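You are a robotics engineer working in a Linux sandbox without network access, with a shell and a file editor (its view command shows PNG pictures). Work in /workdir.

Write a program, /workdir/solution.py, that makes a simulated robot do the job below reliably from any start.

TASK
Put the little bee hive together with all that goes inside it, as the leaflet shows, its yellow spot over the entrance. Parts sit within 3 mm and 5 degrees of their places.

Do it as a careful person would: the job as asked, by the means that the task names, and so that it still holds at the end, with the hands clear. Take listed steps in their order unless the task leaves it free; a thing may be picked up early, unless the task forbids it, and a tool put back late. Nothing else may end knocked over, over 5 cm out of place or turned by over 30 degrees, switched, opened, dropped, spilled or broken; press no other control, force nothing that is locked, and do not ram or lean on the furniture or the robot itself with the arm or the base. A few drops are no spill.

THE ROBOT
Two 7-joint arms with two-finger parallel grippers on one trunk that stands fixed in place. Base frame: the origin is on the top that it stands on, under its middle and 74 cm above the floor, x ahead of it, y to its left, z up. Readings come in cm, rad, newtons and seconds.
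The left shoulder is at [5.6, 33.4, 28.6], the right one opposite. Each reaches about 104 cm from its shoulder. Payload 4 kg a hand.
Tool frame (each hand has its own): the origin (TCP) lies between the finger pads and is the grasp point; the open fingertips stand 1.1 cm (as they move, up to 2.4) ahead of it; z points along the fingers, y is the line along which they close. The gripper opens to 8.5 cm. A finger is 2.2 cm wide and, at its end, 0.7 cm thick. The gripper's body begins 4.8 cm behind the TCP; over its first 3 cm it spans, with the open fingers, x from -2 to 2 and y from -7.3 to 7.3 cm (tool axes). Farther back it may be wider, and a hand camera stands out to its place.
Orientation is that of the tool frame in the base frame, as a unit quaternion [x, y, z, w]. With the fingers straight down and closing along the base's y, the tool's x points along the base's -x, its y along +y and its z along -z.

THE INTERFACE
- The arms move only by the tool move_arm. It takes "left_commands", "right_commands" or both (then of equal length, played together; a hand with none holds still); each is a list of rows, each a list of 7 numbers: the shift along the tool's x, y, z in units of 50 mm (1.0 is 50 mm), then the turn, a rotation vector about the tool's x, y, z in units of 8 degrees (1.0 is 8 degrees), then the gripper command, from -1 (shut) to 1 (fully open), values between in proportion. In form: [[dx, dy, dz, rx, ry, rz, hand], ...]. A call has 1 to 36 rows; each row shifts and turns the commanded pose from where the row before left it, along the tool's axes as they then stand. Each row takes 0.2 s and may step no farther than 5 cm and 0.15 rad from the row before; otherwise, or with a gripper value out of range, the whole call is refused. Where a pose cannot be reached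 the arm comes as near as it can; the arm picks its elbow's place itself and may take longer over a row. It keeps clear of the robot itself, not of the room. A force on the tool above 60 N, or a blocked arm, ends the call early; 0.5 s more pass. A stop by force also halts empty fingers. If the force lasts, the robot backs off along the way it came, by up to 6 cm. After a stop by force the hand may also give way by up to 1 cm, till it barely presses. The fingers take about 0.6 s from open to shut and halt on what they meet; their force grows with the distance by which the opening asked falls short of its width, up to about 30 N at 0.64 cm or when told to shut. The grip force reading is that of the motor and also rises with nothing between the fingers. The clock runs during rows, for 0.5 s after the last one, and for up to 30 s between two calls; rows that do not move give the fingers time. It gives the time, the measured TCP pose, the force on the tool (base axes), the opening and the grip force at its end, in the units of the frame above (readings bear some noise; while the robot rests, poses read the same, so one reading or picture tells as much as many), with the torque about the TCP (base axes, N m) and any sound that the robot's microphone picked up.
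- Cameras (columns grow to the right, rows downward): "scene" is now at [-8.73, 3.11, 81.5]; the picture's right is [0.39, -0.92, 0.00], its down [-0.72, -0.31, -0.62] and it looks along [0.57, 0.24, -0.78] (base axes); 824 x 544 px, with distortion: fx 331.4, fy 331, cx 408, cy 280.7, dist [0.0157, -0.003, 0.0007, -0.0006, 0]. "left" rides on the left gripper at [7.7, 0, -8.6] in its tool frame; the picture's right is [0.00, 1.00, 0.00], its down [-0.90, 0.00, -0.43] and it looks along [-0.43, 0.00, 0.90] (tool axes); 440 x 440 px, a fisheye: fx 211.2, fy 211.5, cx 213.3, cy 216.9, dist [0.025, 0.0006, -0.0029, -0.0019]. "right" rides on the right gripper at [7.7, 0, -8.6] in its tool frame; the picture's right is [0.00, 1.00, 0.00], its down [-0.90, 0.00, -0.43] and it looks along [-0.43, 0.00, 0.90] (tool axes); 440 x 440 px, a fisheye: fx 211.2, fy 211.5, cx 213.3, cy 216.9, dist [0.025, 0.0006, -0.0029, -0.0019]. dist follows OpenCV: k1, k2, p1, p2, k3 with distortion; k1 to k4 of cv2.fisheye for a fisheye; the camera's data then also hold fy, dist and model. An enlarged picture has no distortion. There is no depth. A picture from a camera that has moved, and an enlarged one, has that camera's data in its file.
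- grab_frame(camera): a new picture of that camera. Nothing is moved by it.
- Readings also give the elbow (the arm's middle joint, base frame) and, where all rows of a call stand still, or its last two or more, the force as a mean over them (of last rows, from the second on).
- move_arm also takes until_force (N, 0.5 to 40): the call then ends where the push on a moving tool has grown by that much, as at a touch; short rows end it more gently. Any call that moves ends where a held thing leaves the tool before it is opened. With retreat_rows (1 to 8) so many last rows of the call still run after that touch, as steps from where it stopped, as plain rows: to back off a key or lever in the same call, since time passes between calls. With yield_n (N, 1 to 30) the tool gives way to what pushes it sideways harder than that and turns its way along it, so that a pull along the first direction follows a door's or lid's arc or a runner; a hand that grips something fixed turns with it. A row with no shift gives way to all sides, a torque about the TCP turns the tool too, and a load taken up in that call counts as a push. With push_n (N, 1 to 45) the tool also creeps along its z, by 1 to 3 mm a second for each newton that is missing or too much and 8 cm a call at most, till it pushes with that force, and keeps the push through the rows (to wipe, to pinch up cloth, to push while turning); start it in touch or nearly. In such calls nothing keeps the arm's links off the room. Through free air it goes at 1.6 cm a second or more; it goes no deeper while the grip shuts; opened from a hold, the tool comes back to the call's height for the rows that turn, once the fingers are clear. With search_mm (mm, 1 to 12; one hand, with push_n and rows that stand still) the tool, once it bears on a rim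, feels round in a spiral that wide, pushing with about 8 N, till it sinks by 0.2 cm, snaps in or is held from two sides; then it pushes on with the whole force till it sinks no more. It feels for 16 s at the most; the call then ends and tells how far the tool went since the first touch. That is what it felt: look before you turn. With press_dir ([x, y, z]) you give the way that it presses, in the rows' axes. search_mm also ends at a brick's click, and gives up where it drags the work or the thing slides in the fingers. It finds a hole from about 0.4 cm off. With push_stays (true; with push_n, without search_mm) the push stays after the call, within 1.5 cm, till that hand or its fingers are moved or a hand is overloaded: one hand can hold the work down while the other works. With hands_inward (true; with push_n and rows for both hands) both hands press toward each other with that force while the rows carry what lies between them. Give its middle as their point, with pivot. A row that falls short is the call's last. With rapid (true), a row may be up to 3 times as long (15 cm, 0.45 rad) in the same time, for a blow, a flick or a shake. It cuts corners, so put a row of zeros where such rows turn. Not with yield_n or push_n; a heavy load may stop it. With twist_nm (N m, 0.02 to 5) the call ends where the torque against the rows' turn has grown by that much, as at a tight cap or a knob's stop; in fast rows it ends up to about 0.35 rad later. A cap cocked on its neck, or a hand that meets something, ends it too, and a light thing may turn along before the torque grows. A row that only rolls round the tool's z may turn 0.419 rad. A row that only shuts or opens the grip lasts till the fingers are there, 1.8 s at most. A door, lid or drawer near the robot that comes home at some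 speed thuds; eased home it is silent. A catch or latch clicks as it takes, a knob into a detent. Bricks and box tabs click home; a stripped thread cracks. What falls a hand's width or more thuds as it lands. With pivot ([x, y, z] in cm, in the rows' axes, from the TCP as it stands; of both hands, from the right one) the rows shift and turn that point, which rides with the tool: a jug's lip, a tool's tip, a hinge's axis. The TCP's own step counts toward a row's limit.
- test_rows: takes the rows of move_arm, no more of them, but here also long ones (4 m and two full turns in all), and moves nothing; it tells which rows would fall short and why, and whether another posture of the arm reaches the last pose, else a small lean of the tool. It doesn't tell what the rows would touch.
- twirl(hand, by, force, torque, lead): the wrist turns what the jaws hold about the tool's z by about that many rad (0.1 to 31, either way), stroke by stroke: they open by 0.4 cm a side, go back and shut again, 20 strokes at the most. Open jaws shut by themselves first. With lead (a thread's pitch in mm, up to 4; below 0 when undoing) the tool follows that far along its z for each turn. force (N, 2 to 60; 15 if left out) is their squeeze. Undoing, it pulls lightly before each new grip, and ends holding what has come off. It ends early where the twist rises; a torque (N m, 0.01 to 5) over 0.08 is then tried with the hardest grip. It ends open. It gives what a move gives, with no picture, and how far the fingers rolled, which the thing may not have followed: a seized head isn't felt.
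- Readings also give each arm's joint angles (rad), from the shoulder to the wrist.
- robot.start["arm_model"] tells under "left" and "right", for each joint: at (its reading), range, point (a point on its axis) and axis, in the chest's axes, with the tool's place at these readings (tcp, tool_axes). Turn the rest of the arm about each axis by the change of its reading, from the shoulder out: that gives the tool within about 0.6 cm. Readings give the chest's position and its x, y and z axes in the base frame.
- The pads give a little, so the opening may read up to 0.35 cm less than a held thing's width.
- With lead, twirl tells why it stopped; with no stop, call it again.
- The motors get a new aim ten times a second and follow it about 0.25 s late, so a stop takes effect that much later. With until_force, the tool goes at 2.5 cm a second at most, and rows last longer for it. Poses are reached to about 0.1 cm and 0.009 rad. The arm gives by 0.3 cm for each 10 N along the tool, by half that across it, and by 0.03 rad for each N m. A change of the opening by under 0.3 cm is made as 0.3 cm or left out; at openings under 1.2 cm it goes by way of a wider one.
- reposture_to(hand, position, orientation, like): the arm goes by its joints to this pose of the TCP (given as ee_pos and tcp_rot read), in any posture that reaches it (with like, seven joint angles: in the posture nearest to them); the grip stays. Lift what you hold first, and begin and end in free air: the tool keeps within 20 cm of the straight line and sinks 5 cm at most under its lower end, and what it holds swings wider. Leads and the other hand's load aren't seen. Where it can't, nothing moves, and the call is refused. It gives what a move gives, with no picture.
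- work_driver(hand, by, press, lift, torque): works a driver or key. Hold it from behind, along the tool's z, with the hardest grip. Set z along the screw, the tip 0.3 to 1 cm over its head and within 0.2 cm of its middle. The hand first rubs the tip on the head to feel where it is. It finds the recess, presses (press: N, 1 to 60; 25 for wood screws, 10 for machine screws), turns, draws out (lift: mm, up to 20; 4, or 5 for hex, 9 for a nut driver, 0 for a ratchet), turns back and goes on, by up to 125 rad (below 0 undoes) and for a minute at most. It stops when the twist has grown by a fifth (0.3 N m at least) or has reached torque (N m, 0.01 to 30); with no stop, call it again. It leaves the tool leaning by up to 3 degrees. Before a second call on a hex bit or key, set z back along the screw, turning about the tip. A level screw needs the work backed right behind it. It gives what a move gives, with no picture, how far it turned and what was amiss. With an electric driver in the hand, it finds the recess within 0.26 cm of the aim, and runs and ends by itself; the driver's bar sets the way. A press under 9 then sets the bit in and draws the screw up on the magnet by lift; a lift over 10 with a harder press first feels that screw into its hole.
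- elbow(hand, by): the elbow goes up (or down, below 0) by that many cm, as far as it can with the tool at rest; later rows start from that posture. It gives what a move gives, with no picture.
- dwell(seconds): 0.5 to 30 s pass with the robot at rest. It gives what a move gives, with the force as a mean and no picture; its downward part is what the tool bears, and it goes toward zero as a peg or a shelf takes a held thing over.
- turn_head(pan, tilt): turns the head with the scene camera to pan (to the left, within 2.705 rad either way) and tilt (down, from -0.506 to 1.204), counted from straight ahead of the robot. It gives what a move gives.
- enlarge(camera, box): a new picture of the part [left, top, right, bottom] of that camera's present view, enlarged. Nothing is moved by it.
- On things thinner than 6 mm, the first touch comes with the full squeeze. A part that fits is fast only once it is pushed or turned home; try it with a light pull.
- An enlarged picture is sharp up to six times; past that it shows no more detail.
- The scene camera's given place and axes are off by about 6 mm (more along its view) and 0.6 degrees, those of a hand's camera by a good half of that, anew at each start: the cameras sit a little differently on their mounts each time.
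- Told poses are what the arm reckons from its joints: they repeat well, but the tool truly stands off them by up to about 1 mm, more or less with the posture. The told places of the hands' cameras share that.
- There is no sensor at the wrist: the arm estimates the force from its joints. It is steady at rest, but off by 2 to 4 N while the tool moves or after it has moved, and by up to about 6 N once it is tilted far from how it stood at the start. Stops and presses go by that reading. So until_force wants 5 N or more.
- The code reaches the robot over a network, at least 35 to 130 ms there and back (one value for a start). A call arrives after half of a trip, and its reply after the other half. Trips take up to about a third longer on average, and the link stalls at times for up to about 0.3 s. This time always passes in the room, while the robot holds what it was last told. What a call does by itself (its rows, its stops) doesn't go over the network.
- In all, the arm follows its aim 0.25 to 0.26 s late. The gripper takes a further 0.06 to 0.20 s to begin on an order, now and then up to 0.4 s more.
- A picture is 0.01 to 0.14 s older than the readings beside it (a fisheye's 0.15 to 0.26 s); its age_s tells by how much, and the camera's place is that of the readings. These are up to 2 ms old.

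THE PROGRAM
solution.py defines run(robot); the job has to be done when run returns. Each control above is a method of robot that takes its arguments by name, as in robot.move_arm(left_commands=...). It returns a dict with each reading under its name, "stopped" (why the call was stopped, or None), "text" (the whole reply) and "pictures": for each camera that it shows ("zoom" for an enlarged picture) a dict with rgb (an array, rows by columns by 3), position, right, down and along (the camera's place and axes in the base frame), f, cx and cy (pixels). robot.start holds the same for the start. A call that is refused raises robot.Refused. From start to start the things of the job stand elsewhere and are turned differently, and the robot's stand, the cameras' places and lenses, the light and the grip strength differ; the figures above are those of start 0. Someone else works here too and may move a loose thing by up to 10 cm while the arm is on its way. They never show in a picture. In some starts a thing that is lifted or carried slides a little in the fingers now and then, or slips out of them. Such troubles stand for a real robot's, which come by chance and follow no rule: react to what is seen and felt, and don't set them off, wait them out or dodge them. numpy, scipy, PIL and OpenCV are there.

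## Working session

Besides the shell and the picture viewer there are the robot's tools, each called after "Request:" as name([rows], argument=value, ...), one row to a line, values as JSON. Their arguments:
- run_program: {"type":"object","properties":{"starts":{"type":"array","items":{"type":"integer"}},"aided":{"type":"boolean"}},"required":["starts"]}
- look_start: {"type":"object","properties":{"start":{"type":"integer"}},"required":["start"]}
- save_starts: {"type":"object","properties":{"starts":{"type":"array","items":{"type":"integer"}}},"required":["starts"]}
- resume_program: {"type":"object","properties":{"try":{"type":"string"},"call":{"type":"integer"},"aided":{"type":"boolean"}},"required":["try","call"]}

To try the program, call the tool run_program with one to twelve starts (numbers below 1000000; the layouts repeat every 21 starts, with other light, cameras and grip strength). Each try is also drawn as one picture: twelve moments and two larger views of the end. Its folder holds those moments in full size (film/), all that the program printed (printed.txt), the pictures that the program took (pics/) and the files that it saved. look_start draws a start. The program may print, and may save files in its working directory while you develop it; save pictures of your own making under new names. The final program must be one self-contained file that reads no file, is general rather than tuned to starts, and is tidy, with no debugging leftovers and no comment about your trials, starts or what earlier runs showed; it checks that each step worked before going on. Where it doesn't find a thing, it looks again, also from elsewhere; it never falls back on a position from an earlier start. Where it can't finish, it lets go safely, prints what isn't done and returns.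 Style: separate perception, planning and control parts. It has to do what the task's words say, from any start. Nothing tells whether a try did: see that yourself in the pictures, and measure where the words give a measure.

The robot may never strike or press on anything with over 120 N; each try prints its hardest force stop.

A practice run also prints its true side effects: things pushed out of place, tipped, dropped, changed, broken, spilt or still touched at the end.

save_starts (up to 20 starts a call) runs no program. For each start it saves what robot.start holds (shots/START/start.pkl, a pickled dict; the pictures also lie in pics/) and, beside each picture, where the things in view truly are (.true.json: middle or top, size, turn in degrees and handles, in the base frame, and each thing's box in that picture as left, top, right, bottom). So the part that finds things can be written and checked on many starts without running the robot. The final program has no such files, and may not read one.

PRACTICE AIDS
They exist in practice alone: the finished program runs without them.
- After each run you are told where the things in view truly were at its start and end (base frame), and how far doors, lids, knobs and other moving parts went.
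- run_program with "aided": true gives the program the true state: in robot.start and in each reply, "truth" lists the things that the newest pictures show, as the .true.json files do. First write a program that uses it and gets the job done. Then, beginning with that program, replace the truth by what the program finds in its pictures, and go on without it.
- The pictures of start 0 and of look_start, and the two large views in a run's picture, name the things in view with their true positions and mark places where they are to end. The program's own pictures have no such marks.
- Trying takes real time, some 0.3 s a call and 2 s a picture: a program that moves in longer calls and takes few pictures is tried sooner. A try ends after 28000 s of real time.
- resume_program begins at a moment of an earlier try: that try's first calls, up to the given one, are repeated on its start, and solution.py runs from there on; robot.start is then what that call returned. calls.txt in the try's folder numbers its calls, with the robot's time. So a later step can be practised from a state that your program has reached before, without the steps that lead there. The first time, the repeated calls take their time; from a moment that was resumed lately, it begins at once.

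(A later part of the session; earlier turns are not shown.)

```bash
cd /workdir; ls; wc -l src/*; cat dev/mk.sh; cat dev/tail.py
```

```text
dev
pics
runs
shots
solution.py
src
start0
   245 src/a_geometry.py
   129 src/b_kit.py
    78 src/c_robot.py
    60 src/d_view.py
   629 src/e_percept.py
   421 src/f_planning.py
   117 src/g_control.py
   405 src/h_job.py
  2084 total
#!/bin/bash
cd /workdir; cat src/*.py "$@" > solution.py; python3 -m py_compile solution.py; rm -rf __pycache__


# ---- development harness
import pickle, time, traceback, zlib
np.set_printoptions(precision=2, suppress=True, linewidth=200)
NAMES = {'hive floor':'floor','entrance block':'block','hive body':'body','queen excluder':'excluder','wax frame':'frame','frame feeder':'feeder','fondant block':'fondant','crown board':'crown','feed hole cork':'cork','queen cell plug':'plug','hive roof':'roof'}
class D: armed=False; todo=0; noplan=0; log=None; t=0; truth=[]; snaps=[]; notes=[]; job=None; pics=0; depth=0
def L(*a):
    print('%6.1f'%D.t, *a, file=D.log, flush=True)
def NOTE(*a):
    L('!!',*a); D.notes.append('%.0f '%D.t+' '.join(map(str,a))[:110])
class Proxy:
    def __init__(s,r): s._r=r; s.start=r.start; s.Refused=r.Refused
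    def __getattr__(s,n):
        f=getattr(s._r,n)
        def g(**k):
            if n=='move_arm' and D.armed and not k.get('until_force'):
                key=D.job.hand+'_commands';rows=[list(x) for x in k[key]];D.armed=False
                c=int(D.rs.uniform(.05,1)*len(rows));shut=rows[0][6];op=min(1,2*(D.job.held.grip.width+1.5)/8.5-1)
                rows=rows[:c]+[x[:6]+[op] for x in rows[c:c+2]];rows=rows[:34]
                f(**{key:rows+[[0]*6+[op]]});r=f(**{key:[[0]*6+[shut]]});r['stopped']='the held thing left the tool (injected)'
                D.t=r['time_s'];NOTE('INJECT',D.job.held.thing.kind,c,'at',r[D.job.hand+'_ee_pos']);return r
            r=f(**k); D.t=r.get('time_s',D.t)
            if n in('grab_frame','enlarge'): D.pics+=1
            if 'truth' in r: D.truth=r['truth']
            if r.get('stopped'): L('   stop:',r['stopped'][:90],[r[h+'_ft_force'] for h in HANDS if h+'_commands' in k])
            for l in r.get('text','').split('\n'):
                if 'heard' in l: NOTE(l)
            return r
        return g
def TR(thing):
    c=[t for t in D.truth if NAMES.get(t['name'])==thing.kind]
    if not c: return '-'
    t=min(c,key=lambda t:length(np.array(t['centre'])-thing.middle))
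    return 'true %s y%s t%s err %s'%(t['centre'],t['yaw'],t['tilt'],thing.middle-t['centre'])
def PS(thing): return '%s %s %s'%(thing.kind,thing.middle,np.degrees(turn_of(thing.pose)).round(1))
_vi=View.__init__
def vi(s,picture,mount,solids,limbs):
    _vi(s,picture,mount,solids,limbs); r=D.job.rig
    s.meta=dict(pic={k:v for k,v in picture.items() if k!='rgb'},crc=zlib.crc32(np.ascontiguousarray(picture['rgb']).tobytes()),cam=[c for c,m in D.job.scene.mounts.items() if m is mount][0],limbs=limbs,tools={h:r.tool(h) for h in HANDS},widths={h:r.width(h) for h in HANDS})
View.__init__=vi
def wrap_scene(name):
    f=getattr(Scene,name)
    def g(s,views,*a):
        thing=a[0] if a and isinstance(a[0],Thing) else None
        snap=dict(name=name,t=D.t,views=[v.meta for v in views],mounts={c:m.error.copy() for c,m in s.mounts.items()},settled=[t.settled for t in s.things],things=[(t.kind,t.pose.copy()) for t in s.things],hive=[s.things.index(t) for t in s.hive],thing=s.things.index(thing) if thing else None,args=a[1:] if thing else a,truth=D.truth)
        before=[t.pose.copy() for t in s.things];t0=time.process_time()
        r=f(s,views,*a); dt=time.process_time()-t0
        snap['after']=[(t.kind,t.pose.copy()) for t in s.things];snap['result']=r;D.snaps.append(snap);n=len(D.snaps)-1
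        if thing:
            b=before[s.things.index(thing)]
            L('  #%d'%n,name,r,PS(thing),'moved',thing.middle-transform(b,thing.shape.middle),'ev %.2f'%evidence(views,thing,s.things),[round(evidence([v],thing,s.things),2) for v in views],'hive %.2f'%s.hive_evidence(views) if name=='measure' else '',TR(thing),'cpu %.1f'%dt)
        elif name=='trace_hive': NOTE('#%d trace_hive'%n,r,s.hive[0].middle-transform(before[s.things.index(s.hive[0])],s.hive[0].shape.middle))
        elif name=='refresh': L('  #%d refresh'%n,'cpu %.1f'%dt,np.array([evidence(views,t,s.things,9) for t in s.things]))
        else: L('  #%d'%n,name,len(s.things),'cpu %.1f'%dt)
        return r
    setattr(Scene,name,g)
for n in('discover','confirm','recover','trace_hive','refresh','measure'): wrap_scene(n)
def wrap(cls,name,pre=None,post=None):
    f=getattr(cls,name)
    def g(s,*a,**k):
        if pre: pre(s,*a,**k)
        try: r=f(s,*a,**k)
        except (Setback,Impasse) as e:
            if not hasattr(e,'seen'): e.seen=1; NOTE(type(e).__name__,name,e)
            raise
        if post: post(s,r,*a,**k)
        return r
    setattr(cls,name,g)
def MS(plan,h=0):
    sh,ti,tu=miss_of(plan.thing,plan.seat(h)); return '%s tilt %.1f turn %.1f'%(sh,np.degrees(ti),np.degrees(tu))
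def TRM(plan):
    g=lambda th:min([t for t in D.truth if NAMES.get(t['name'])==th.kind] or [dict(centre=[np.nan]*3)],key=lambda t:length(np.array(t['centre'])-th.middle))['centre']
    return np.array(g(plan.thing))-g(plan.base)-(transform(plan.seat(),plan.thing.shape.middle)-plan.base.middle)
wrap(Job,'__init__',pre=lambda s,r:setattr(D,'job',s))
wrap(Job,'survey',post=lambda s,r:[L(' ',PS(t),TR(t)) for t in s.scene.things])
wrap(Job,'build_in',pre=lambda s,st:(L('=====',st.kind),SAVE()))
LR=lambda t:np.degrees(lean_and_roll(t))[[0,1,3]].round()
wrap(Planner,'plan',post=lambda s,p,*a:NOTE('no plan') if not p else L(' plan',p.hand,LR(p.grasp),LR(p.tool()),'w',p.grip.width,'open',p.opening,*(('TAKER',p.tool()[:3,3],LR(p.seat()@p.taker.grip.tool),LR(p.taker.tool())) if p.taker else ())))
wrap(Job,'grasp',post=lambda s,r,p:L(' grasped',s.rig.width(s.hand),s.rig.reading[s.hand+'_grasp_force'],'F',s.rig.force(s.hand)))
wrap(Job,'feel_towards',post=lambda s,r,g,*a:L('   feel',r,s.rig.tool(s.hand)[:3,3]-g[:3,3],'F',s.rig.force(s.hand)))
wrap(Rig,'settle',post=lambda s,r,h,g,*a:L('   settle',s.tool(h)[:3,3]-g[:3,3],'%.3f'%angle_between(s.tool(h),g)))
def offs(s,r,w,sp,hand=None,**k):
    h=hand or s.hand;o=s.rig.offset(h,w[-1])
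    if o>.6: NOTE('SHORT go',h,s.rig.tool(h)[:3,3]-w[-1][:3,3],'%.2f'%o)
wrap(Job,'go',post=offs)
wrap(Job,'measure',post=lambda s,r,p,*a:None if a else L('   held miss',MS(p),'true',TRM(p)))
wrap(Job,'align',post=lambda s,r,p:L(' align',r))
wrap(Job,'slide',post=lambda s,r,p,h:L(' slide',r))
wrap(Planner,'shove',post=lambda s,r,t:NOTE('shove',t.kind,r and (r[0],r[1][1][:3,3],r[1][2][:3,3])))
wrap(Job,'centre',post=lambda s,r,p,h:L(' centre',r))
wrap(Job,'lower',post=lambda s,r,p,*a:L(' lower',r) if r else NOTE('lower failed',p.thing.kind,MS(p)))
wrap(Job,'insert',post=lambda s,r,p:L(' inspect',MS(p),'true',TRM(p)) if seated(p.thing,p.seat()) else NOTE('unseated',p.thing.kind,MS(p)))
wrap(Job,'hand_over',post=lambda s,r,*a:NOTE('handed over',r.thing.kind))
wrap(Job,'search',post=lambda s,r,t,*a:NOTE('found',PS(t),TR(t)[-22:]))
for n in('put_down','back_off','search','carry','let_go','hand_over','pick'): wrap(Job,n,pre=lambda s,*a,n=n:L(' >',n))
def SAVE(): pickle.dump(D.snaps,open('snaps.pkl','wb'))
import os,re
START=int(re.findall(r'start(\d+)',os.getcwd())[-1]) if 'start' in os.getcwd() else 0
D.rs=np.random.default_rng(START)
if 1000<=START<9000:
    ATTEMPTS=12
    _carry,_build,_plan=Job.carry,Job.build_in,Planner.plan
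    def carry(s,goal):
        D.armed=D.todo>0;D.todo-=1
        try: _carry(s,goal)
        finally: D.armed=False
    def plan(s,*a):
        p=_plan(s,*a);D.noplan+=not p
        if D.noplan>3: raise Impasse('no plan twice')
        return p
    def build(s,st):
        D.todo=int(D.rs.uniform()<TORTURE.get(st.kind,0));D.noplan=0;n=len(s.scene.hive);th=s.planner.next_part(st)
        try: _build(s,st)
        except Impasse:
            NOTE('SKIP',st.kind)
            if st.kind in('body','feeder','crown') or s.held or gap(solids_of([th]),solids_of(s.scene.hive),1)<.3 and th.middle[2]>8: raise
            if st.kind=='frame': th.kind='wasted';GRIPPED_SHAPES['wasted']=SHAPES['wasted']=SHAPES['frame']
    Job.carry,Job.build_in,Planner.plan=carry,build,plan
    TORTURE=dict(block=1,body=.5,excluder=.5,frame=.4,feeder=1,fondant=1,crown=1,cork=1,plug=1,roof=1)
_run=run
def run(robot):
    D.log=open('log.txt','w'); 
    try: _run(Proxy(robot))
    except Exception: L(traceback.format_exc()); print(traceback.format_exc()[-700:])
    SAVE(); print('t %.0f pics %d cpu %.0f'%(D.t,D.pics,time.process_time())); print('\n'.join([n for n in D.notes if not re.search('heard|slipped out|SHORT',n)][:(40 if START>=1000 else 12)]))
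```

```bash
cd /workdir; cat src/a_geometry* src/b_kit* src/c_robot*
```

```text
"""Puts a little bee hive together with two arms and three cameras.

Lengths are in cm and angles in rad. A pose is a 4 x 4 matrix in the base frame.
The sections are: geometry, the kit, perception, planning, control and the job.
"""
from dataclasses import dataclass, field, replace
from functools import cached_property, lru_cache
from itertools import chain, cycle, islice, permutations, product

import cv2
import numpy as np
from scipy.spatial import ConvexHull
from scipy.spatial.transform import Rotation

# ======================================================================== geometry

X, Y, Z = np.eye(3)


def pose(position=(0, 0, 0), turn=(0, 0, 0)):
    """The pose with this position and this rotation vector or matrix."""
    turn = np.asarray(turn, float)
    result = np.eye(4)
    result[:3, :3] = turn if turn.ndim == 2 else cv2.Rodrigues(turn)[0]
    result[:3, 3] = position
    return result


def inverse(frame):
    return pose(-frame[:3, :3].T @ frame[:3, 3], frame[:3, :3].T)


def transform(frame, points):
    return np.asarray(points) @ frame[:3, :3].T + frame[:3, 3]


def shifted(frame, shift):
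    return pose(shift) @ frame


def turned(frame, turn, pivot):
    """The frame after a turn about a point."""
    return pose(pivot, turn) @ pose(-np.asarray(pivot)) @ frame


def turn_of(frame):
    return Rotation.from_matrix(frame[:3, :3]).as_rotvec()


def angle_between(one, other):
    return np.linalg.norm(turn_of(inverse(one) @ other))


def length(vectors):
    return np.linalg.norm(vectors, axis=-1)


def unit(vectors):
    return vectors / (length(vectors)[..., None] + 1e-12)


def tilt_of(frame):
    return np.arccos(np.clip(frame[2, 2], -1, 1))


def bounds(points, margin=0.0):
    return points.min(0) - margin, points.max(0) + margin


def box_round(points, margin=0.0):
    return np.array(list(product(*np.transpose(bounds(points, margin)))))


def grid(area, step):
    """Points all over an area, as columns by rows by 2."""
    return np.stack(np.meshgrid(*(np.arange(low, high, step) for low, high in np.transpose(area)), indexing="ij"), -1)


def span(half, middle=0.0):
    return middle - half, middle + half


def steps(reach, step):
    """Evenly spaced values from -reach to reach, with 0 among them."""
    count = int(round(reach / step))
    return np.arange(-count, count + 1) * step


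def box(xs, ys, zs, material):
    return np.array(list(product(xs, ys, zs)), float), material


def prism(axis, ends, section, material):
    """A convex section drawn along an axis (0, 1 or 2)."""
    return np.array([np.insert(corner, axis, end) for end in ends
                     for corner in np.asarray(section, float)]), material


def circle(radius, middle=(0, 0), corners=24):
    angles = np.arange(corners) * 2 * np.pi / corners
    return radius * np.c_[np.cos(angles), np.sin(angles)] + middle


def rounded_box(half_x, half_y, height, radius, material):
    ways = unit(np.array([X, Y, Z, (1, 1, 1), *permutations((0, 1, np.sqrt(3)))]))
    corner = np.array([half_x, half_y, height / 2]) - radius + radius * ways
    return np.concatenate([corner * signs for signs in product((-1, 1), repeat=3)]) + Z * height / 2, material


class Shape:
    """A union of convex solids, each given by its corners and its material."""

    def __init__(self, solids):
        self.hulls = [ConvexHull(corners) for corners, _ in solids]
        self.materials = np.array([material for _, material in solids])
        planes = [hull.equations[np.unique(hull.equations.round(4) + 0.0, axis=0, return_index=True)[1]]
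                  for hull in self.hulls]
        self.batches = []
        for count in sorted({len(each) for each in planes}):
            members = [k for k, each in enumerate(planes) if len(each) == count]
            self.batches.append((members, np.array([planes[k] for k in members], np.float32)))
        corners = np.concatenate([corners for corners, _ in solids])
        self.corners = corners[ConvexHull(corners).vertices]
        self.low, self.high = corners.min(0), corners.max(0)
        self.middle = (self.low + self.high) / 2
        self.radius = length(corners - self.middle).max()

    def distances(self, points):
        """Points by solids: about how far each point lies outside each solid."""
        result = np.empty((len(points), len(self.hulls)), np.float32)
        for members, planes in self.batches:
            heights = planes[..., :3].transpose(1, 0, 2) @ points.T.astype(np.float32)
            result[:, members] = (heights + planes[..., 3].T[..., None]).max(0).T
        return result

    def solid_at(self, points):
        distances = self.distances(points)
        return np.where(distances.min(1) < 0, distances.argmin(1), -1)

    def cast(self, origin, rays, swell=0.0):
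        """How far each unit ray goes before it meets the shape."""
        depth = np.full(len(rays), np.inf, np.float32)
        offset = self.middle - origin
        near = np.flatnonzero(offset @ offset - (rays @ offset) ** 2 < (self.radius + 2 * abs(swell)) ** 2)
        for _, planes in self.batches if len(near) else ():
            room = (swell - planes[..., 3] - planes[..., :3] @ origin.astype(np.float32)).T[..., None]
            rate = planes[..., :3].transpose(1, 0, 2) @ rays[near].T.astype(np.float32)
            rate[np.abs(rate) < 1e-7] = 1e-7
            reach = room / rate
            enter, leave = np.where(rate < 0, reach, 0).max(0), np.where(rate > 0, reach, np.inf).min(0)
            depth[near] = np.minimum(depth[near], np.where(enter < leave, enter, np.inf).min(0))
        return depth

    @cached_property
    def edges(self):
        """Points along the edges: place, direction and the normals of the two faces."""
        spacing = np.clip(self.radius / 25, 0.2, 1.0)
        rows = []
        for k, hull in enumerate(self.hulls):
            normals = hull.equations[:, :3]
            for face, (corners, neighbours) in enumerate(zip(hull.simplices, hull.neighbors)):
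                for opposite, other in enumerate(neighbours):
                    if other > face and normals[face] @ normals[other] < 0.9995:
                        start, end = hull.points[np.delete(corners, opposite)]
                        count = max(1, round(length(end - start) / spacing))
                        rows += [(start + (end - start) * (i + 0.5) / count, unit(end - start),
                                  normals[face], normals[other], (k, k, k)) for i in range(count)]
        place, way, one, two, owner = np.array(rows).transpose(1, 0, 2)
        owner = owner[:, 0].astype(int)
        beside, other_side, beyond = (self.solid_at(place + 0.03 * shift)
                                      for shift in (one - two, two - one, one + two))
        alike = lambda solid: (solid >= 0) & (solid != owner) & (self.materials[solid] == self.materials[owner])
        seam = (alike(beside) & (other_side < 0) | alike(other_side) & (beside < 0)) & (beyond < 0)
        buried = (beside >= 0) & (other_side >= 0) & (beyond >= 0)
        keep = ~(seam & ((one * two).sum(1) < 0.8)) & ~buried
        return place[keep], way[keep], one[keep], two[keep]

    @cached_property
    def faces(self):
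        """Points spread over the open surface: place, normal and material."""
        random = np.random.default_rng(0)
        triangles = np.concatenate([hull.points[hull.simplices] for hull in self.hulls])
        normals = np.concatenate([hull.equations[:, :3] for hull in self.hulls])
        materials = np.repeat(self.materials, [len(hull.simplices) for hull in self.hulls])
        areas = length(np.cross(triangles[:, 1] - triangles[:, 0], triangles[:, 2] - triangles[:, 0]))
        chosen = random.choice(len(areas), 900, p=areas / areas.sum())
        place = np.einsum("nk,nkd->nd", random.dirichlet((1, 1, 1), len(chosen)), triangles[chosen])
        bare = self.solid_at(place + 0.02 * normals[chosen]) < 0
        return place[bare], normals[chosen][bare], materials[chosen][bare]

    @cached_property
    def skin(self):
        """Points that stand for the shape in tests for room."""
        return np.concatenate([*(hull.points for hull in self.hulls), self.edges[0][::2], self.faces[0][:200]])

    @cached_property
    def lies(self):
        """The poses in which it rests on the plane z = 0, on each of its six sides; upright first."""
        planes, result = ConvexHull(self.corners).equations, []
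        for down in (-Z, X, -X, Y, -Y, Z):
            plane = planes[(planes[:, :3] @ down / -(planes[:, :3] @ self.middle + planes[:, 3])).argmax()]
            result.append(pose(-Z * plane[3], Rotation.align_vectors([-Z], [plane[:3]])[0].as_matrix()))
        return result

    def in_sight(self, eye, points):
        """Which of the shape's own points it does not hide from the eye."""
        rays = points - eye
        return self.cast(eye, unit(rays), -0.002) > length(rays) - 0.06

    def edges_in_sight(self, eye, among=slice(None)):
        """Creases that face the eye and the outlines of round faces."""
        place, _, one, two = (each[among] for each in self.edges)
        first, second = ((eye - place) * one).sum(1) > 0, ((eye - place) * two).sum(1) > 0
        shown = np.where((one * two).sum(1) < 0.8, first | second, first != second)
        shown[shown] = self.in_sight(eye, place[shown])
        return shown

    def faces_in_sight(self, eye, among=slice(None)):
        place, normal, _ = (each[among] for each in self.faces)
        shown = (unit(eye - place) * normal).sum(1) > 0.15
        shown[shown] = self.in_sight(eye, place[shown])
        return shown


def gap(some, others, enough):
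    """The least distance between two lists of (shape, pose), below 0 where they overlap; at most enough."""
    least = enough
    for one, other in product(some, others):
        if length(transform(one[1], one[0].middle) - transform(other[1], other[0].middle)) \
                > one[0].radius + other[0].radius + enough:
            continue
        for (probe, probe_pose), (shape, frame) in ((one, other), (other, one)):
            points = transform(inverse(frame) @ probe_pose, probe.skin)
            points = points[((points > shape.low - enough) & (points < shape.high + enough)).all(1)]
            if len(points):
                least = min(least, shape.distances(points).min())
    return least


def heights(solids, spots):
    """How high the solids reach over each spot."""
    eye, flat = np.append(spots.mean((0, 1)), 2000.0), spots.reshape(-1, 2)
    rays = unit(np.c_[flat, np.zeros(len(flat))] - eye)
    depth = np.min([shape.cast(transform(inverse(frame), eye), rays @ frame[:3, :3]) for shape, frame in solids], 0)
    return np.maximum(eye[2] + depth * rays[:, 2], 0).reshape(spots.shape[:2])


# ======================================================================== the kit
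# Each part has its origin under its middle; x points to the hive's front, z up.

SIDES = (-1, 1)
FRAME_SLOTS = (1.3, -1.4, -4.1, -6.8)
GROOVE, FEEDER_SLOT, ENTRANCE = 3.1, 6.0, -4.45
SMALL_HOLE, BIG_HOLE = -2.75, 5.0
BOARD_HEIGHT = 0.9
FIXTURES, ROUND = ("board", "rack"), ("cork", "plug")


def rack_solids():
    """The blocks that keep the frames upright and the plug's socket, in the board's frame."""
    cuts = [-41, *(edge for y in (-39, -34, -29, -24) for edge in span(0.8, y)), -19.3, -18.7, -17]
    outer, inner = (circle(radius, (11.5, 4), 8) for radius in (1.1, 0.8))
    return [*(box(span(0.4, x), ys, (BOARD_HEIGHT, 3.3), "wood") for x in (5.5, 11.5) for ys in zip(cuts[::2], cuts[1::2])),
            *(prism(2, (BOARD_HEIGHT, 3.55), [outer[k - 1], outer[k], inner[k], inner[k - 1]], "wood") for k in range(8))]


def floor_solids():
    middle, rim = -1.25, (1.2, 2.6)
    cleat = np.array([(0.08, 1.2), (0.08, 2.8), (0.52, 3.53), (1.02, 3.53), (1.02, 1.2)])
    solids = [box(span(8.75), span(10.6), (0, 1.2), "cream"),
              box(span(0.6, middle - 5.8), span(9.5), rim, "cream"),
              box(span(0.6, middle + 5.8), (-9.5, ENTRANCE - 3.1), rim, "cream"),
              box(span(0.6, middle + 5.8), (ENTRANCE + 3.1, 9.5), rim, "cream"),
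              prism(1, span(5), cleat * (-1, 1) + (middle - 6.4, 0), "cream"),
              prism(1, (2, 7), cleat + (middle + 6.4, 0), "cream")]
    for side in SIDES:
        solids += [box(span(5.2, middle), span(0.6, side * 8.9), rim, "cream"),
                   prism(0, span(3, middle), (cleat + (9.5, 0)) * (side, 1), "cream")]
    return solids


def block_solids():
    return [box(span(0.6), span(3), (0.77, 1.4), "red"),
            *(box(span(0.6), (side * 0.9, side * 3), (0, 0.77), "red") for side in SIDES)]


def body_solids():
    cuts = [-9.5, *(edge for y in sorted((*FRAME_SLOTS, FEEDER_SLOT)) for edge in span(0.79, y)), 9.5]
    rail = np.array([(0.25, 0), (0.25, 9.85), (0.4, 10), (0.57, 10), (0.57, 0)])
    solids = [prism(0, (6.3, 6.41), circle(1.7, (ENTRANCE, 4.5)), "yellow")]
    for side in SIDES:
        lining = span(0.3, side * 5.5)
        solids += [box(span(5.2), span(0.6, side * 8.9), (0, 10), "blue"),
                   box(span(0.3, side * 6.1), span(9.5), (0, 10), "blue"),
                   box(lining, span(9.5), (0, 9.35), "wood")]
        solids += [prism(0, lining, [(a, 9.35), (a, 9.8), (a + 0.2 * (a > -9), 10),
                                     (b - 0.2 * (b < 9), 10), (b, 9.8), (b, 9.35)], "wood")
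                   for a, b in zip(cuts[::2], cuts[1::2])]
        solids += [prism(0, span(0.2, side * 5), rail * (way, 1) + (GROOVE, 0), "wood") for way in SIDES]
    return solids


def excluder_solids():
    return [box(span(5.1), span(0.2), (10.6, 12.1), "green"),
            box(span(4.2), span(0.2), (0, 1.6), "green"),
            box(span(4.2), span(0.19), (1.6, 10.6), "grid"),
            *(box(span(0.45, side * 4.65), span(0.2), (0, 10.6), "green") for side in SIDES)]


def frame_solids():
    return [box(span(5.7), span(0.7), (8.6, 10.1), "wood"),
            box(span(4.23), span(0.69), (0, 0.6), "wood"),
            box(span(4.23), span(0.15), (0.6, 8.6), "wax"),
            *(box((side * 4.23, side * 4.76), span(0.69), (0, 8.6), "wood") for side in SIDES)]


def feeder_solids():
    solids = [box(span(5), span(2.1), (0, 0.35), "orange")]
    for side in SIDES:
        solids += [box(span(5), span(0.15, side * 1.95), (0.35, 7.5), "orange"),
                   box(span(0.15, side * 4.85), span(1.8), (0.35, 7.5), "orange"),
                   box(span(0.35, side * 5.35), span(0.7), (6, 7.5), "orange")]
    return solids


def crown_solids():
    solids = [box(span(5.8), span(8.9), (1.2, 1.77), "wood"),
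              prism(2, (1.7, 1.78), circle(0.68, (0, SMALL_HOLE)), "hole"),
              prism(2, (1.7, 1.78), circle(1.17, (0, BIG_HOLE)), "hole")]
    for side in SIDES:
        solids += [box(span(0.3, side * 6.1), span(9.5), (0, 3.7), "wood"),
                   box(span(5.8), span(0.3, side * 9.2), (0, 3.7), "wood")]
    return solids


def cork_solids():
    return [prism(2, (0, 0.7), circle(1.13), "wood"), prism(2, (0.7, 2.1), circle(1.6), "wood")]


def plug_solids():
    cell = [(*corner, z) for radius, z in ((0.2, 0), (0.45, 0.6), (0.45, 1.75)) for corner in circle(radius, corners=16)]
    return [(np.array(cell), "cell"),
            prism(2, (1.75, 2.5), circle(0.6), "yellow"), prism(2, (2.5, 3.8), circle(1.1), "yellow")]


def roof_solids():
    solids = [box(span(7.19), span(10.28), (4.57, 5.17), "tin"), box(span(0.88), span(5.9), (5.17, 7.2), "cream"),
              box(span(6.6), span(9.7), (4.5, 4.57), "cream")]
    for side in SIDES:
        solids += [box((side * 6.6, side * 7.19), span(10.28), (0, 4.57), "cream"),
                   box(span(6.6), (side * 9.7, side * 10.28), (0, 4.57), "cream")]
    return solids


SHAPES = {
    "board": Shape([box(span(16), span(43), (0, BOARD_HEIGHT), "slate")]),
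    "rack": Shape(rack_solids()),
    "floor": Shape(floor_solids()),
    "block": Shape(block_solids()),
    "body": Shape(body_solids()),
    "excluder": Shape(excluder_solids()),
    "frame": Shape(frame_solids()),
    "feeder": Shape(feeder_solids()),
    "fondant": Shape([rounded_box(4.45, 1.6, 6.8, 0.3, "white")]),
    "crown": Shape(crown_solids()),
    "cork": Shape(cork_solids()),
    "plug": Shape(plug_solids()),
    "roof": Shape(roof_solids()),
}
GRIPPED_SHAPES = {**SHAPES, "fondant": Shape([rounded_box(4.45, 1.53, 6.8, 0.3, "white")])}

# The table, and the room on the robot's side of the board in which the leaflet stands; in the board's frame.
KEEP_OUT = Shape([box(span(45), span(70), (-3, 0), "table"),
                  prism(1, (-24, 45), [(-15.5, 0), (-32, 27.5), (-45, 27.5), (-45, 0)], "leaflet")])


# ======================================================================== the robot's build

HANDS = {"left": 1, "right": -1}
UPPER_ARM, FOREARM, WRIST_TO_TCP, ARM_RADIUS = 42.1, 31.4, 31.0, 5.5
FULL_OPENING = 8.5
FACING = pose(turn=np.diag([1.0, -1.0, -1.0]))  # fingers down, the hand's camera on the far side
CAMERA_POD = Shape([box((3, 10.3), span(2.6), (-13.5, -8.0), "robot")])


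def other_hand(hand):
    return "right" if hand == "left" else "left"


def shoulder(hand):
    return np.array([6.0, 33.2 * HANDS[hand], 28.6])


def fingertip(opening):
    """How far the fingertips stand ahead of the TCP."""
    return np.sqrt(5.67 ** 2 - (opening / 2 - 0.55) ** 2) - 3.2


@lru_cache(maxsize=None)
def gripper(opening):
    half, tip = opening / 2, fingertip(opening)
    links = np.array([(half + 0.1, tip - 3.5), (half + 2.5, tip - 3.5), (max(half + 3.2, 6.8), -6.0),
                      (6.8, -9.5), (0, -9.5), (max(half - 2.2, 0), -4.6)])
    solids = [box(span(2.6), span(4.3), (-9, -4.8), "robot"),
              box((-5.4, -3), span(1.7), (-12.3, -8.4), "robot"),
              prism(2, (-WRIST_TO_TCP, -8.3), circle(4.6, corners=12), "robot"),
              prism(2, span(6, -WRIST_TO_TCP), circle(6.5, corners=12), "robot")]
    for side in SIDES:
        solids += [box(span(1.1), span(0.35, side * (half + 0.35)), (tip - 3.75, tip), "robot"),
                   box(span(0.75), span(0.71, side * (half + 0.71)), (tip - 3.75, tip - 0.65), "robot"),
                   prism(0, span(2), links * (side, 1), "robot")]
    return Shape(solids)


def hand_solids(tool, opening, with_pod=True):
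    return [(gripper(round(float(opening), 1)), tool)] + [(CAMERA_POD, tool)] * with_pod


def wrist_of(tool):
    return transform(tool, -WRIST_TO_TCP * Z)


def lean_and_roll(tool):
    """Splits an orientation into a lean of the fingers from straight down and a roll from FACING."""
    axis = np.cross(-Z, tool[:3, 2])
    lean = unit(axis) * np.arctan2(length(axis), -tool[2, 2])
    upright = pose(turn=-lean) @ tool
    return np.append(lean, np.arctan2(upright[1, 0], upright[0, 0]))


def tool_pose(position, angles):
    """The inverse of lean_and_roll."""
    return pose(position, angles[:3]) @ pose(turn=Z * angles[3]) @ FACING


def between(start, end, share):
    """A pose on the way from one to another; the wrist never rolls through its stop."""
    mix = lambda one, other: one + (other - one) * share
    return tool_pose(mix(start[:3, 3], end[:3, 3]), mix(lean_and_roll(start), lean_and_roll(end)))


def within_reach(hand, tool):
    """Whether the arm gets to a pose with its elbow high and the wrist's joints well within their ranges."""
    line = wrist_of(tool) - shoulder(hand)
    distance, way = length(line), unit(line)
    if not 28 < distance < UPPER_ARM + FOREARM - 1.5:
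        return False
    along = (UPPER_ARM ** 2 - FOREARM ** 2 + distance ** 2) / (2 * distance)
    forearm = unit(line - way * along - unit(Z - way * way[2]) * np.sqrt(UPPER_ARM ** 2 - along ** 2))
    x, y, z = forearm @ tool[:3, :3]
    downward = unit(tool[:3, 2] - forearm * z) @ unit(forearm * forearm[2] - Z)
    return -0.39 < z < 0.95 and downward > -0.6 and max(abs(np.arctan2(y, x)), abs(lean_and_roll(tool)[3])) < 2.7
```

```bash
cd /workdir; cat src/d_view*; sed -n 1,330p src/e_percept.py
```

```text
# ======================================================================== perception

class Lens:
    """Maps points in a camera's frame to pixels and back."""

    def __init__(self, picture):
        self.focal = np.array([picture["f"], picture.get("fy", picture["f"])])
        self.centre = np.array([picture["cx"], picture["cy"]])
        self.size = np.array(picture["rgb"].shape[1::-1])
        self.fisheye = picture.get("model") == "fisheye"
        self.dist = picture.get("dist")

    def pixels(self, points):
        x, y, z, k = points[..., 0], points[..., 1], points[..., 2], self.dist
        if self.fisheye:
            radius = np.hypot(x, y) + 1e-9
            angle = np.minimum(np.arctan2(radius, z), 1.5)
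            scale = angle * np.polyval([*k[::-1], 1], angle * angle) / radius
            x, y = x * scale, y * scale
        else:
            x, y = x / np.maximum(z, 1e-3), y / np.maximum(z, 1e-3)
            if k is not None:
                r2 = np.minimum(x * x + y * y, 4)
                scale = np.polyval([k[4], k[1], k[0], 1], r2)
                x, y = (x * scale + 2 * k[2] * x * y + k[3] * (r2 + 2 * x * x),
                        y * scale + k[2] * (r2 + 2 * y * y) + 2 * k[3] * x * y)
        return np.stack([x, y], -1) * self.focal + self.centre

    def rays(self, pixels):
        flat = (pixels - self.centre) / self.focal
        for _ in range(5):
            radius = np.minimum(length(flat)[..., None], 1.5) + 1e-9
            rays = np.concatenate([unit(flat) * np.sin(radius), np.cos(radius)] if self.fisheye
                                  else [flat, np.ones_like(radius)], -1)
            flat = flat + (pixels - self.pixels(rays)) / self.focal
        return unit(rays)

    def shows(self, pixels):
        inside = ((pixels > 4) & (pixels < self.size - 5)).all(-1)
        return inside & (length(pixels - self.centre) < 1.03 * self.focal[0]) if self.fisheye else inside

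    def window(self, points):
        """The box to enlarge so that it shows these points, or None if the plain picture does as well."""
        flat = points[:, :2] / np.maximum(points[:, 2:], 1e-3)
        low, high = flat.min(0), flat.max(0)
        half = self.size / 2 * max(((high - low) / self.size).max(), 1 / (6 * self.focal[0]))
        if self.size[0] / (2 * half[0]) < 1.15 * self.focal[0]:
            return None
        grid = np.stack(np.meshgrid(steps(1, 0.5), steps(1, 0.5)), -1) * half + (low + high) / 2
        pixels = self.pixels(np.dstack([grid, np.ones(grid.shape[:2])]))
        first = np.maximum([pixels[:, 0, 0].max(), pixels[0, :, 1].max()], 0)
        last = np.minimum([pixels[:, -1, 0].min(), pixels[-1, :, 1].min()], self.size)
        return [int(value) for value in (*first, *last)] if (last - first > 20).all() else None


def camera_pose(picture):
    axes = Rotation.from_matrix(np.c_[picture["right"], picture["down"], picture["along"]])
    return pose(picture["position"], axes.as_matrix())


# For each material: the ranges of hue (degrees), saturation and brightness.
COLOURS = {
    "blue": ((175, 230), (0.14, 1), (0.1, 1)),
    "green": ((95, 170), (0.33, 1), (0.08, 1)),
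    "red": ((-12, 16), (0.52, 1), (0.2, 1)),
    "orange": ((10, 40), (0.72, 1), (0.1, 1)),
    "yellow": ((38, 64), (0.5, 1), (0.3, 1)),
    "wood": ((12, 44), (0.27, 0.75), (0.15, 1)),
    "wax": ((22, 50), (0.55, 1), (0.08, 1)),
    "cell": ((18, 48), (0.42, 0.9), (0.15, 1)),
    "cream": ((-180, 180), (0, 0.33), (0.42, 1)),
    "white": ((-180, 180), (0, 0.3), (0.38, 1)),
    "tin": ((-180, 180), (0, 0.3), (0.35, 1)),
    "slate": ((-180, 180), (0, 0.25), (0.12, 0.55)),
    "hole": ((-180, 180), (0, 1), (0, 0.25)),
}
COLOURS["grid"] = COLOURS["green"]
WAYS = 8  # edge directions that are told apart


@dataclass(eq=False)
class Thing:
    kind: str
    pose: np.ndarray
    settled: bool = True  # it rests flat on something, so its height and tilt are known
    gripped: bool = False

    @property
    def shape(self):
        return (GRIPPED_SHAPES if self.gripped else SHAPES)[self.kind]

    @property
    def middle(self):
        return transform(self.pose, self.shape.middle)

    @property
    def corners(self):
        return transform(self.pose, self.shape.corners)


def solids_of(things):
    return [(thing.shape, thing.pose) for thing in things]


def interpolate(image, pixels):
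    grid = pixels.reshape(len(pixels), -1, 2).astype(np.float32)
    values = cv2.remap(image, grid, None, cv2.INTER_LINEAR, borderMode=cv2.BORDER_REPLICATE)
    return values.reshape(pixels.shape[:-1] + image.shape[2:])


@dataclass(eq=False)
class Mount:
    """How a camera truly sits against its told place, and how far its bearer may turn off its own."""
    play: float
    error: np.ndarray = field(default_factory=lambda: np.eye(4))


class View:
    """A picture, the place that it was taken from and the robot's own parts that may be in it."""

    def __init__(self, picture, mount, solids, limbs):
        self.rgb, self.lens, self.told = picture["rgb"], Lens(picture), camera_pose(picture)
        self.mount, self.solids, self.limbs = mount, solids, limbs
        self.wobble = np.eye(4)  # how far the arm or head stood off its told pose
        self.maps = {}

    @property
    def place(self):
        return self.told @ self.mount.error @ self.wobble

    def project(self, points):
        return self.lens.pixels(transform(inverse(self.place), points))

    def scale(self, point):
        """Pixels to a cm at a point."""
        return self.lens.focal[0] / length(point - self.place[:3, 3])

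    def depth(self, rays, solids):
        """How far rays from the camera go before they meet the solids or the robot."""
        eye, depth = self.place[:3, 3], np.full(len(rays), np.inf)
        for swell, some in ((0.0, solids), (0.15, self.solids)):
            for shape, frame in some:
                depth = np.minimum(depth, shape.cast(transform(inverse(frame), eye), rays @ frame[:3, :3], swell))
        balls = self.limbs - eye
        along = rays @ balls.T
        met = (along > 0) & ((balls ** 2).sum(1) - along ** 2 < ARM_RADIUS ** 2)
        return np.minimum(depth, np.where(met, along, np.inf).min(1, initial=np.inf))

    def sees(self, points, solids):
        rays = points - self.place[:3, 3]
        shown = self.lens.shows(self.project(points))
        shown[shown] = self.depth(unit(rays[shown]), solids) > length(rays[shown]) - 0.1
        return shown

    def edges_of(self, thing, others):
        """The places and directions of the thing's edge points that are in sight."""
        shown = thing.shape.edges_in_sight(transform(inverse(thing.pose), self.place[:3, 3]))
        places, ways = transform(thing.pose, thing.shape.edges[0][shown]), thing.shape.edges[1][shown]
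        shown = self.sees(places, solids_of(other for other in others if other is not thing))
        return places[shown], ways[shown] @ thing.pose[:3, :3].T

    @cached_property
    def smooth(self):
        return cv2.GaussianBlur(np.log(self.rgb.astype(np.float32) + 25), (0, 0), 0.7)

    def colour_map(self, material):
        """How well each pixel's colour goes with a material, from 0 to 1."""
        if material not in self.maps:
            hsv = cv2.cvtColor(cv2.blur(self.rgb, (3, 3)).astype(np.float32) / 255, cv2.COLOR_RGB2HSV)
            (first, last), *ranges = COLOURS[material]
            off_hue = np.abs((hsv[..., 0] - (first + last) / 2 + 180) % 360 - 180) - (last - first) / 2
            fit = np.clip(1 - off_hue / 8, 0, 1)
            for channel, (low, high) in zip((1, 2), ranges):
                fit *= np.clip(1 - np.maximum(low - hsv[..., channel], hsv[..., channel] - high) / 0.1, 0, 1)
            self.maps[material] = fit
        return self.maps[material]

    def edge_maps(self, slack):
        """For each direction, how strong an edge lies within some pixels of each pixel."""
        slack = int(np.clip(round(slack), 1, 16))
        if slack not in self.maps:
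            across, down = (cv2.Sobel(self.smooth, cv2.CV_32F, *order) / 8 for order in ((1, 0), (0, 1)))
            disc = cv2.getStructuringElement(cv2.MORPH_ELLIPSE, (slack | 1, slack | 1))
            maps = []
            for angle in np.arange(WAYS) * np.pi / WAYS:
                step = length(down * np.cos(angle) - across * np.sin(angle))
                drift = length(across * np.cos(angle) + down * np.sin(angle))
                strength = np.maximum(step - 1.5 * drift, 0).astype(np.float32)
                strength = strength ** 2 / (strength ** 2 + 0.05 ** 2)
                maps.append(cv2.GaussianBlur(cv2.dilate(strength, disc), (0, 0), slack / 2.5))
            self.maps[slack] = np.array(maps)
        return self.maps[slack]

    def depth_map(self, solids):
        """The depth of the solids and the robot at every fourth pixel."""
        width, height = self.lens.size
        pixels = np.stack(np.meshgrid(np.arange(1.5, width + 1, 4), np.arange(1.5, height + 1, 4)), -1)
        rays = self.lens.rays(pixels.reshape(-1, 2)) @ self.place[:3, :3].T
        return self.depth(rays, solids).reshape(pixels.shape[:2])

    def steps_across(self, places, ways, reach):
        """For each edge point: its normal in the picture, and where and how strong the steps of colour along it are."""
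        pixels = self.project(places)
        along = unit(self.project(places + 0.02 * ways) - pixels)
        normals = along[:, ::-1] * (-1, 1)
        offsets = steps(int(reach) + 1, 0.5)
        line = pixels[:, None] + normals[:, None] * offsets[:, None]
        colours = sum(interpolate(self.smooth, line + along[:, None] * k) for k in (-2, 0, 2)) / 3
        slope = length(colours[:, 2:] - colours[:, :-2])
        before, here, after = slope[:, :-2], slope[:, 1:-1], slope[:, 2:]
        peak = (here > before) & (here >= after) & (here > 0.02)
        where = offsets[2:-2] + 0.25 * (before - after) / np.minimum(before - 2 * here + after, -1e-6)
        strength = np.where(peak, here / (here + 0.08), 0) ** 2
        best = np.argsort(-strength, axis=1)[:, :6]
        return normals, np.take_along_axis(where * peak, best, 1), np.take_along_axis(strength, best, 1)


# ------------------------------------------------------------------------ fitting edges

@dataclass
class Freedom:
    """Things that move as one, and how far along and about the axes of a frame they may be off."""
    things: list
    frame: np.ndarray
    spread: tuple


def standing(things, shift=0.5, rise=1e-3):
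    return Freedom(things, pose(things[0].middle), (shift, shift, rise, 1e-4, 1e-4, shift / 8))


def unbound(thing):
    return Freedom([thing], pose(thing.middle), (0.4, 0.4, 0.4, 0.05, 0.05, 0.05))


def gripped(thing, tool):
    return Freedom([thing], tool, (0.3, 0.12, 0.3, 0.015, 0.05, 0.015))


def fit(views, freedoms, scenery, blurs=(0.2, 0.1, 0.05), calibrate=False):
    """Moves the free things, and the views a little, until the things' edges lie on those in the pictures."""
    for view in views:
        view.wobble = np.eye(4)
    mounts = list(dict.fromkeys(view.mount for view in views)) if calibrate else []
    spreads = ([freedom.spread for freedom in freedoms] + [(0.05,) * 3 + (view.mount.play,) * 3 for view in views]
               + [(0.8,) * 3 + (0.012,) * 3] * len(mounts))
    slots = {id(unknown): 6 * k + np.arange(6) for k, unknown in enumerate([*freedoms, *views, *mounts])}
    firmness = 1 / np.concatenate(spreads) ** 2
    moved = np.zeros(len(firmness))
    for blur in blurs:
        readings = []
        for view, freedom in product(views, freedoms):
            cameras = [view, view.mount] if calibrate else [view]
            for thing in freedom.things:
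                places, ways = view.edges_of(thing, scenery)
                if len(places) < 6:
                    continue
                scale, pixels = view.scale(places.mean(0)), view.project(places)
                normals, where, strength = view.steps_across(places, ways, max(3, 3 * blur * scale))
                pull = np.stack([((view.project(places + 1e-3 * axis) - pixels) * normals).sum(1) * 1e3
                                 for axis in (X, Y, Z)], 1)
                rates = np.hstack([twist_rates(freedom.frame, places, pull)]
                                  + [-twist_rates(view.place, places, pull)] * len(cameras))
                readings.append((np.concatenate([slots[id(unknown)] for unknown in (freedom, *cameras)]),
                                 rates, where, strength, max(0.8, blur * scale)))
        change = solve_edges(readings, firmness, moved)
        moved += change
        motion = lambda unknown: pose(*change[slots[id(unknown)]].reshape(2, 3))
        for freedom in freedoms:
            for thing in freedom.things:
                thing.pose = freedom.frame @ motion(freedom) @ inverse(freedom.frame) @ thing.pose
        for view in views:
            view.wobble = view.wobble @ motion(view)
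        for mount in mounts:
            mount.error = mount.error @ motion(mount)


def solve_edges(readings, firmness, moved):
    """Least squares in which each edge point is drawn to the steps of colour near it."""
    change = np.zeros(len(moved))
    for _ in range(8):
        normal, right = np.diag(firmness), -firmness * (moved + change)
        for slots, rates, where, strength, width in readings:
            miss = where - (rates @ change[slots])[:, None]
            share = strength * np.exp(-0.5 * (miss / width) ** 2)
            share /= (share.sum(1, keepdims=True) + 0.1) * 5 * width ** 2
            normal[np.ix_(slots, slots)] += rates.T @ (rates * share.sum(1, keepdims=True))
            right[slots] += rates.T @ (share * miss).sum(1)
        change += np.linalg.solve(normal, right)
    return change


def twist_rates(frame, places, pull):
    """How fast edge points move in the picture with a shift and a turn in the frame's axes."""
    pull = pull @ frame[:3, :3]
    return np.c_[pull, np.cross(transform(inverse(frame), places), pull)]


def evidence(views, thing, scenery, unseen=0.0):
    """How well the views bear out that the thing is where it is thought to be, from 0 to 1."""
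    met, colours = [], []
    for view in views:
        places, ways = view.edges_of(thing, scenery)
        if len(places) < 6:
            continue
        _, where, strength = view.steps_across(places, ways, 5)
        width = max(1.0, 0.06 * view.scale(thing.middle))
        met.append((np.minimum(strength / 0.15, 1) * np.exp(-0.5 * (where / width) ** 2)).max(1))
        shown = thing.shape.faces_in_sight(transform(inverse(thing.pose), view.place[:3, 3]))
        places, materials = transform(thing.pose, thing.shape.faces[0][shown]), thing.shape.faces[2][shown]
        shown = view.sees(places, solids_of(other for other in scenery if other is not thing))
        for material in set(materials[shown]):
            colours.append(interpolate(view.colour_map(material), view.project(places[shown & (materials == material)])))
    if sum(map(len, met)) < 15 or not colours:
        return unseen
    return float(np.concatenate(met).mean() * np.sqrt(np.concatenate(colours).mean()))


# ------------------------------------------------------------------------ searching

CELL = 0.5  # of a map of heights
SIGHT_LINES = np.array([way for way in product(range(-2, 3), repeat=3) if max(map(abs, way)) == 2], float)


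@lru_cache(maxsize=None)
def sketch(kind):
    """A few edge and face points of a kind, and which of them show from each of SIGHT_LINES."""
    shape = SHAPES[kind]
    edges = np.random.default_rng(0).permutation(len(shape.edges[0]))[:220]
    faces = np.arange(110)
    eyes = shape.middle + 60 * unit(SIGHT_LINES + (0.03, 0.02, 0.01))
    return (edges, np.array([shape.edges_in_sight(eye, edges) for eye in eyes]),
            faces, np.array([shape.faces_in_sight(eye, faces) for eye in eyes]))


class Search:
    """Scores many poses of one kind of thing at once, by colour and by edges."""

    def __init__(self, views, kind, scenery):
        self.views, self.kind, self.shape = views, kind, SHAPES[kind]
        self.solids = solids_of(thing for thing in scenery if thing.kind != "board")
        self.depths = [view.depth_map(self.solids) for view in views]
        self.step = np.clip(self.shape.radius / 4, 0.7, 2.5)
        count = int(np.clip(1.3 * self.shape.radius / self.step, 3, 15)) * 4
        self.headings = np.outer(np.arange(count) * 2 * np.pi / count, Z)

    def scores(self, poses, slack):
        """With no slack given, by colour alone."""
        if len(poses) > 3000:
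            return np.concatenate([self.scores(some, slack) for some in np.array_split(poses, 2)])
        edges, edges_shown, faces, faces_shown = sketch(self.kind)
        sums, counts = np.zeros((2, len(poses))), np.zeros((2, len(poses)))
        for view, depth in zip(self.views, self.depths):
            local = (inverse(view.place) @ poses).astype(np.float32)
            turns, shifts = local[:, :3, :3], local[:, :3, 3]
            eyes = -np.einsum("kij,ki->kj", turns, shifts) - self.shape.middle
            lines = (eyes @ unit(SIGHT_LINES).T).argmax(1)

            def sample(places, shown):
                which, index = np.nonzero(shown[lines])
                points = (turns @ places.T.astype(np.float32))[which, :, index] + shifts[which]
                pixels = view.lens.pixels(points)
                cells = np.clip(pixels + 0.5, 0, view.lens.size - 1).astype(int)
                gap = depth[cells[:, 1] // 4, cells[:, 0] // 4] - length(points)
                free = view.lens.shows(pixels) & (gap > -0.3)
                return which[free], index[free], points[free], pixels[free], cells[free], gap[free] > 0.3

            def add(row, which, values):
                sums[row] += np.bincount(which, values, len(poses))
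                counts[row] += np.bincount(which, minlength=len(poses))

            which, index, _, _, cells, own = sample(self.shape.faces[0][faces], faces_shown)
            materials, material = np.unique(self.shape.faces[2][faces], return_inverse=True)
            maps = np.array([view.colour_map(name) for name in materials])
            add(0, which, own * maps[material[index], cells[:, 1], cells[:, 0]])
            if slack:
                which, index, points, pixels, cells, own = sample(self.shape.edges[0][edges], edges_shown)
                ways = (turns @ self.shape.edges[1][edges].T.astype(np.float32))[which, :, index]
                along = view.lens.pixels(points + 0.2 * ways) - pixels
                way = np.round(np.arctan2(along[:, 1], along[:, 0]) * WAYS / np.pi).astype(int) % WAYS
                maps = view.edge_maps(slack * view.scale(poses[:, :3, 3].mean(0)))
                add(1, which, own * maps[way, cells[:, 1], cells[:, 0]])
        colour, edge = sums / (counts + 8)
        return np.sqrt(colour) * edge if slack else colour

    def likely(self, poses):
        """The poses whose colour fits nearly as well as the best one's."""
        scores = self.scores(poses, None)
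```

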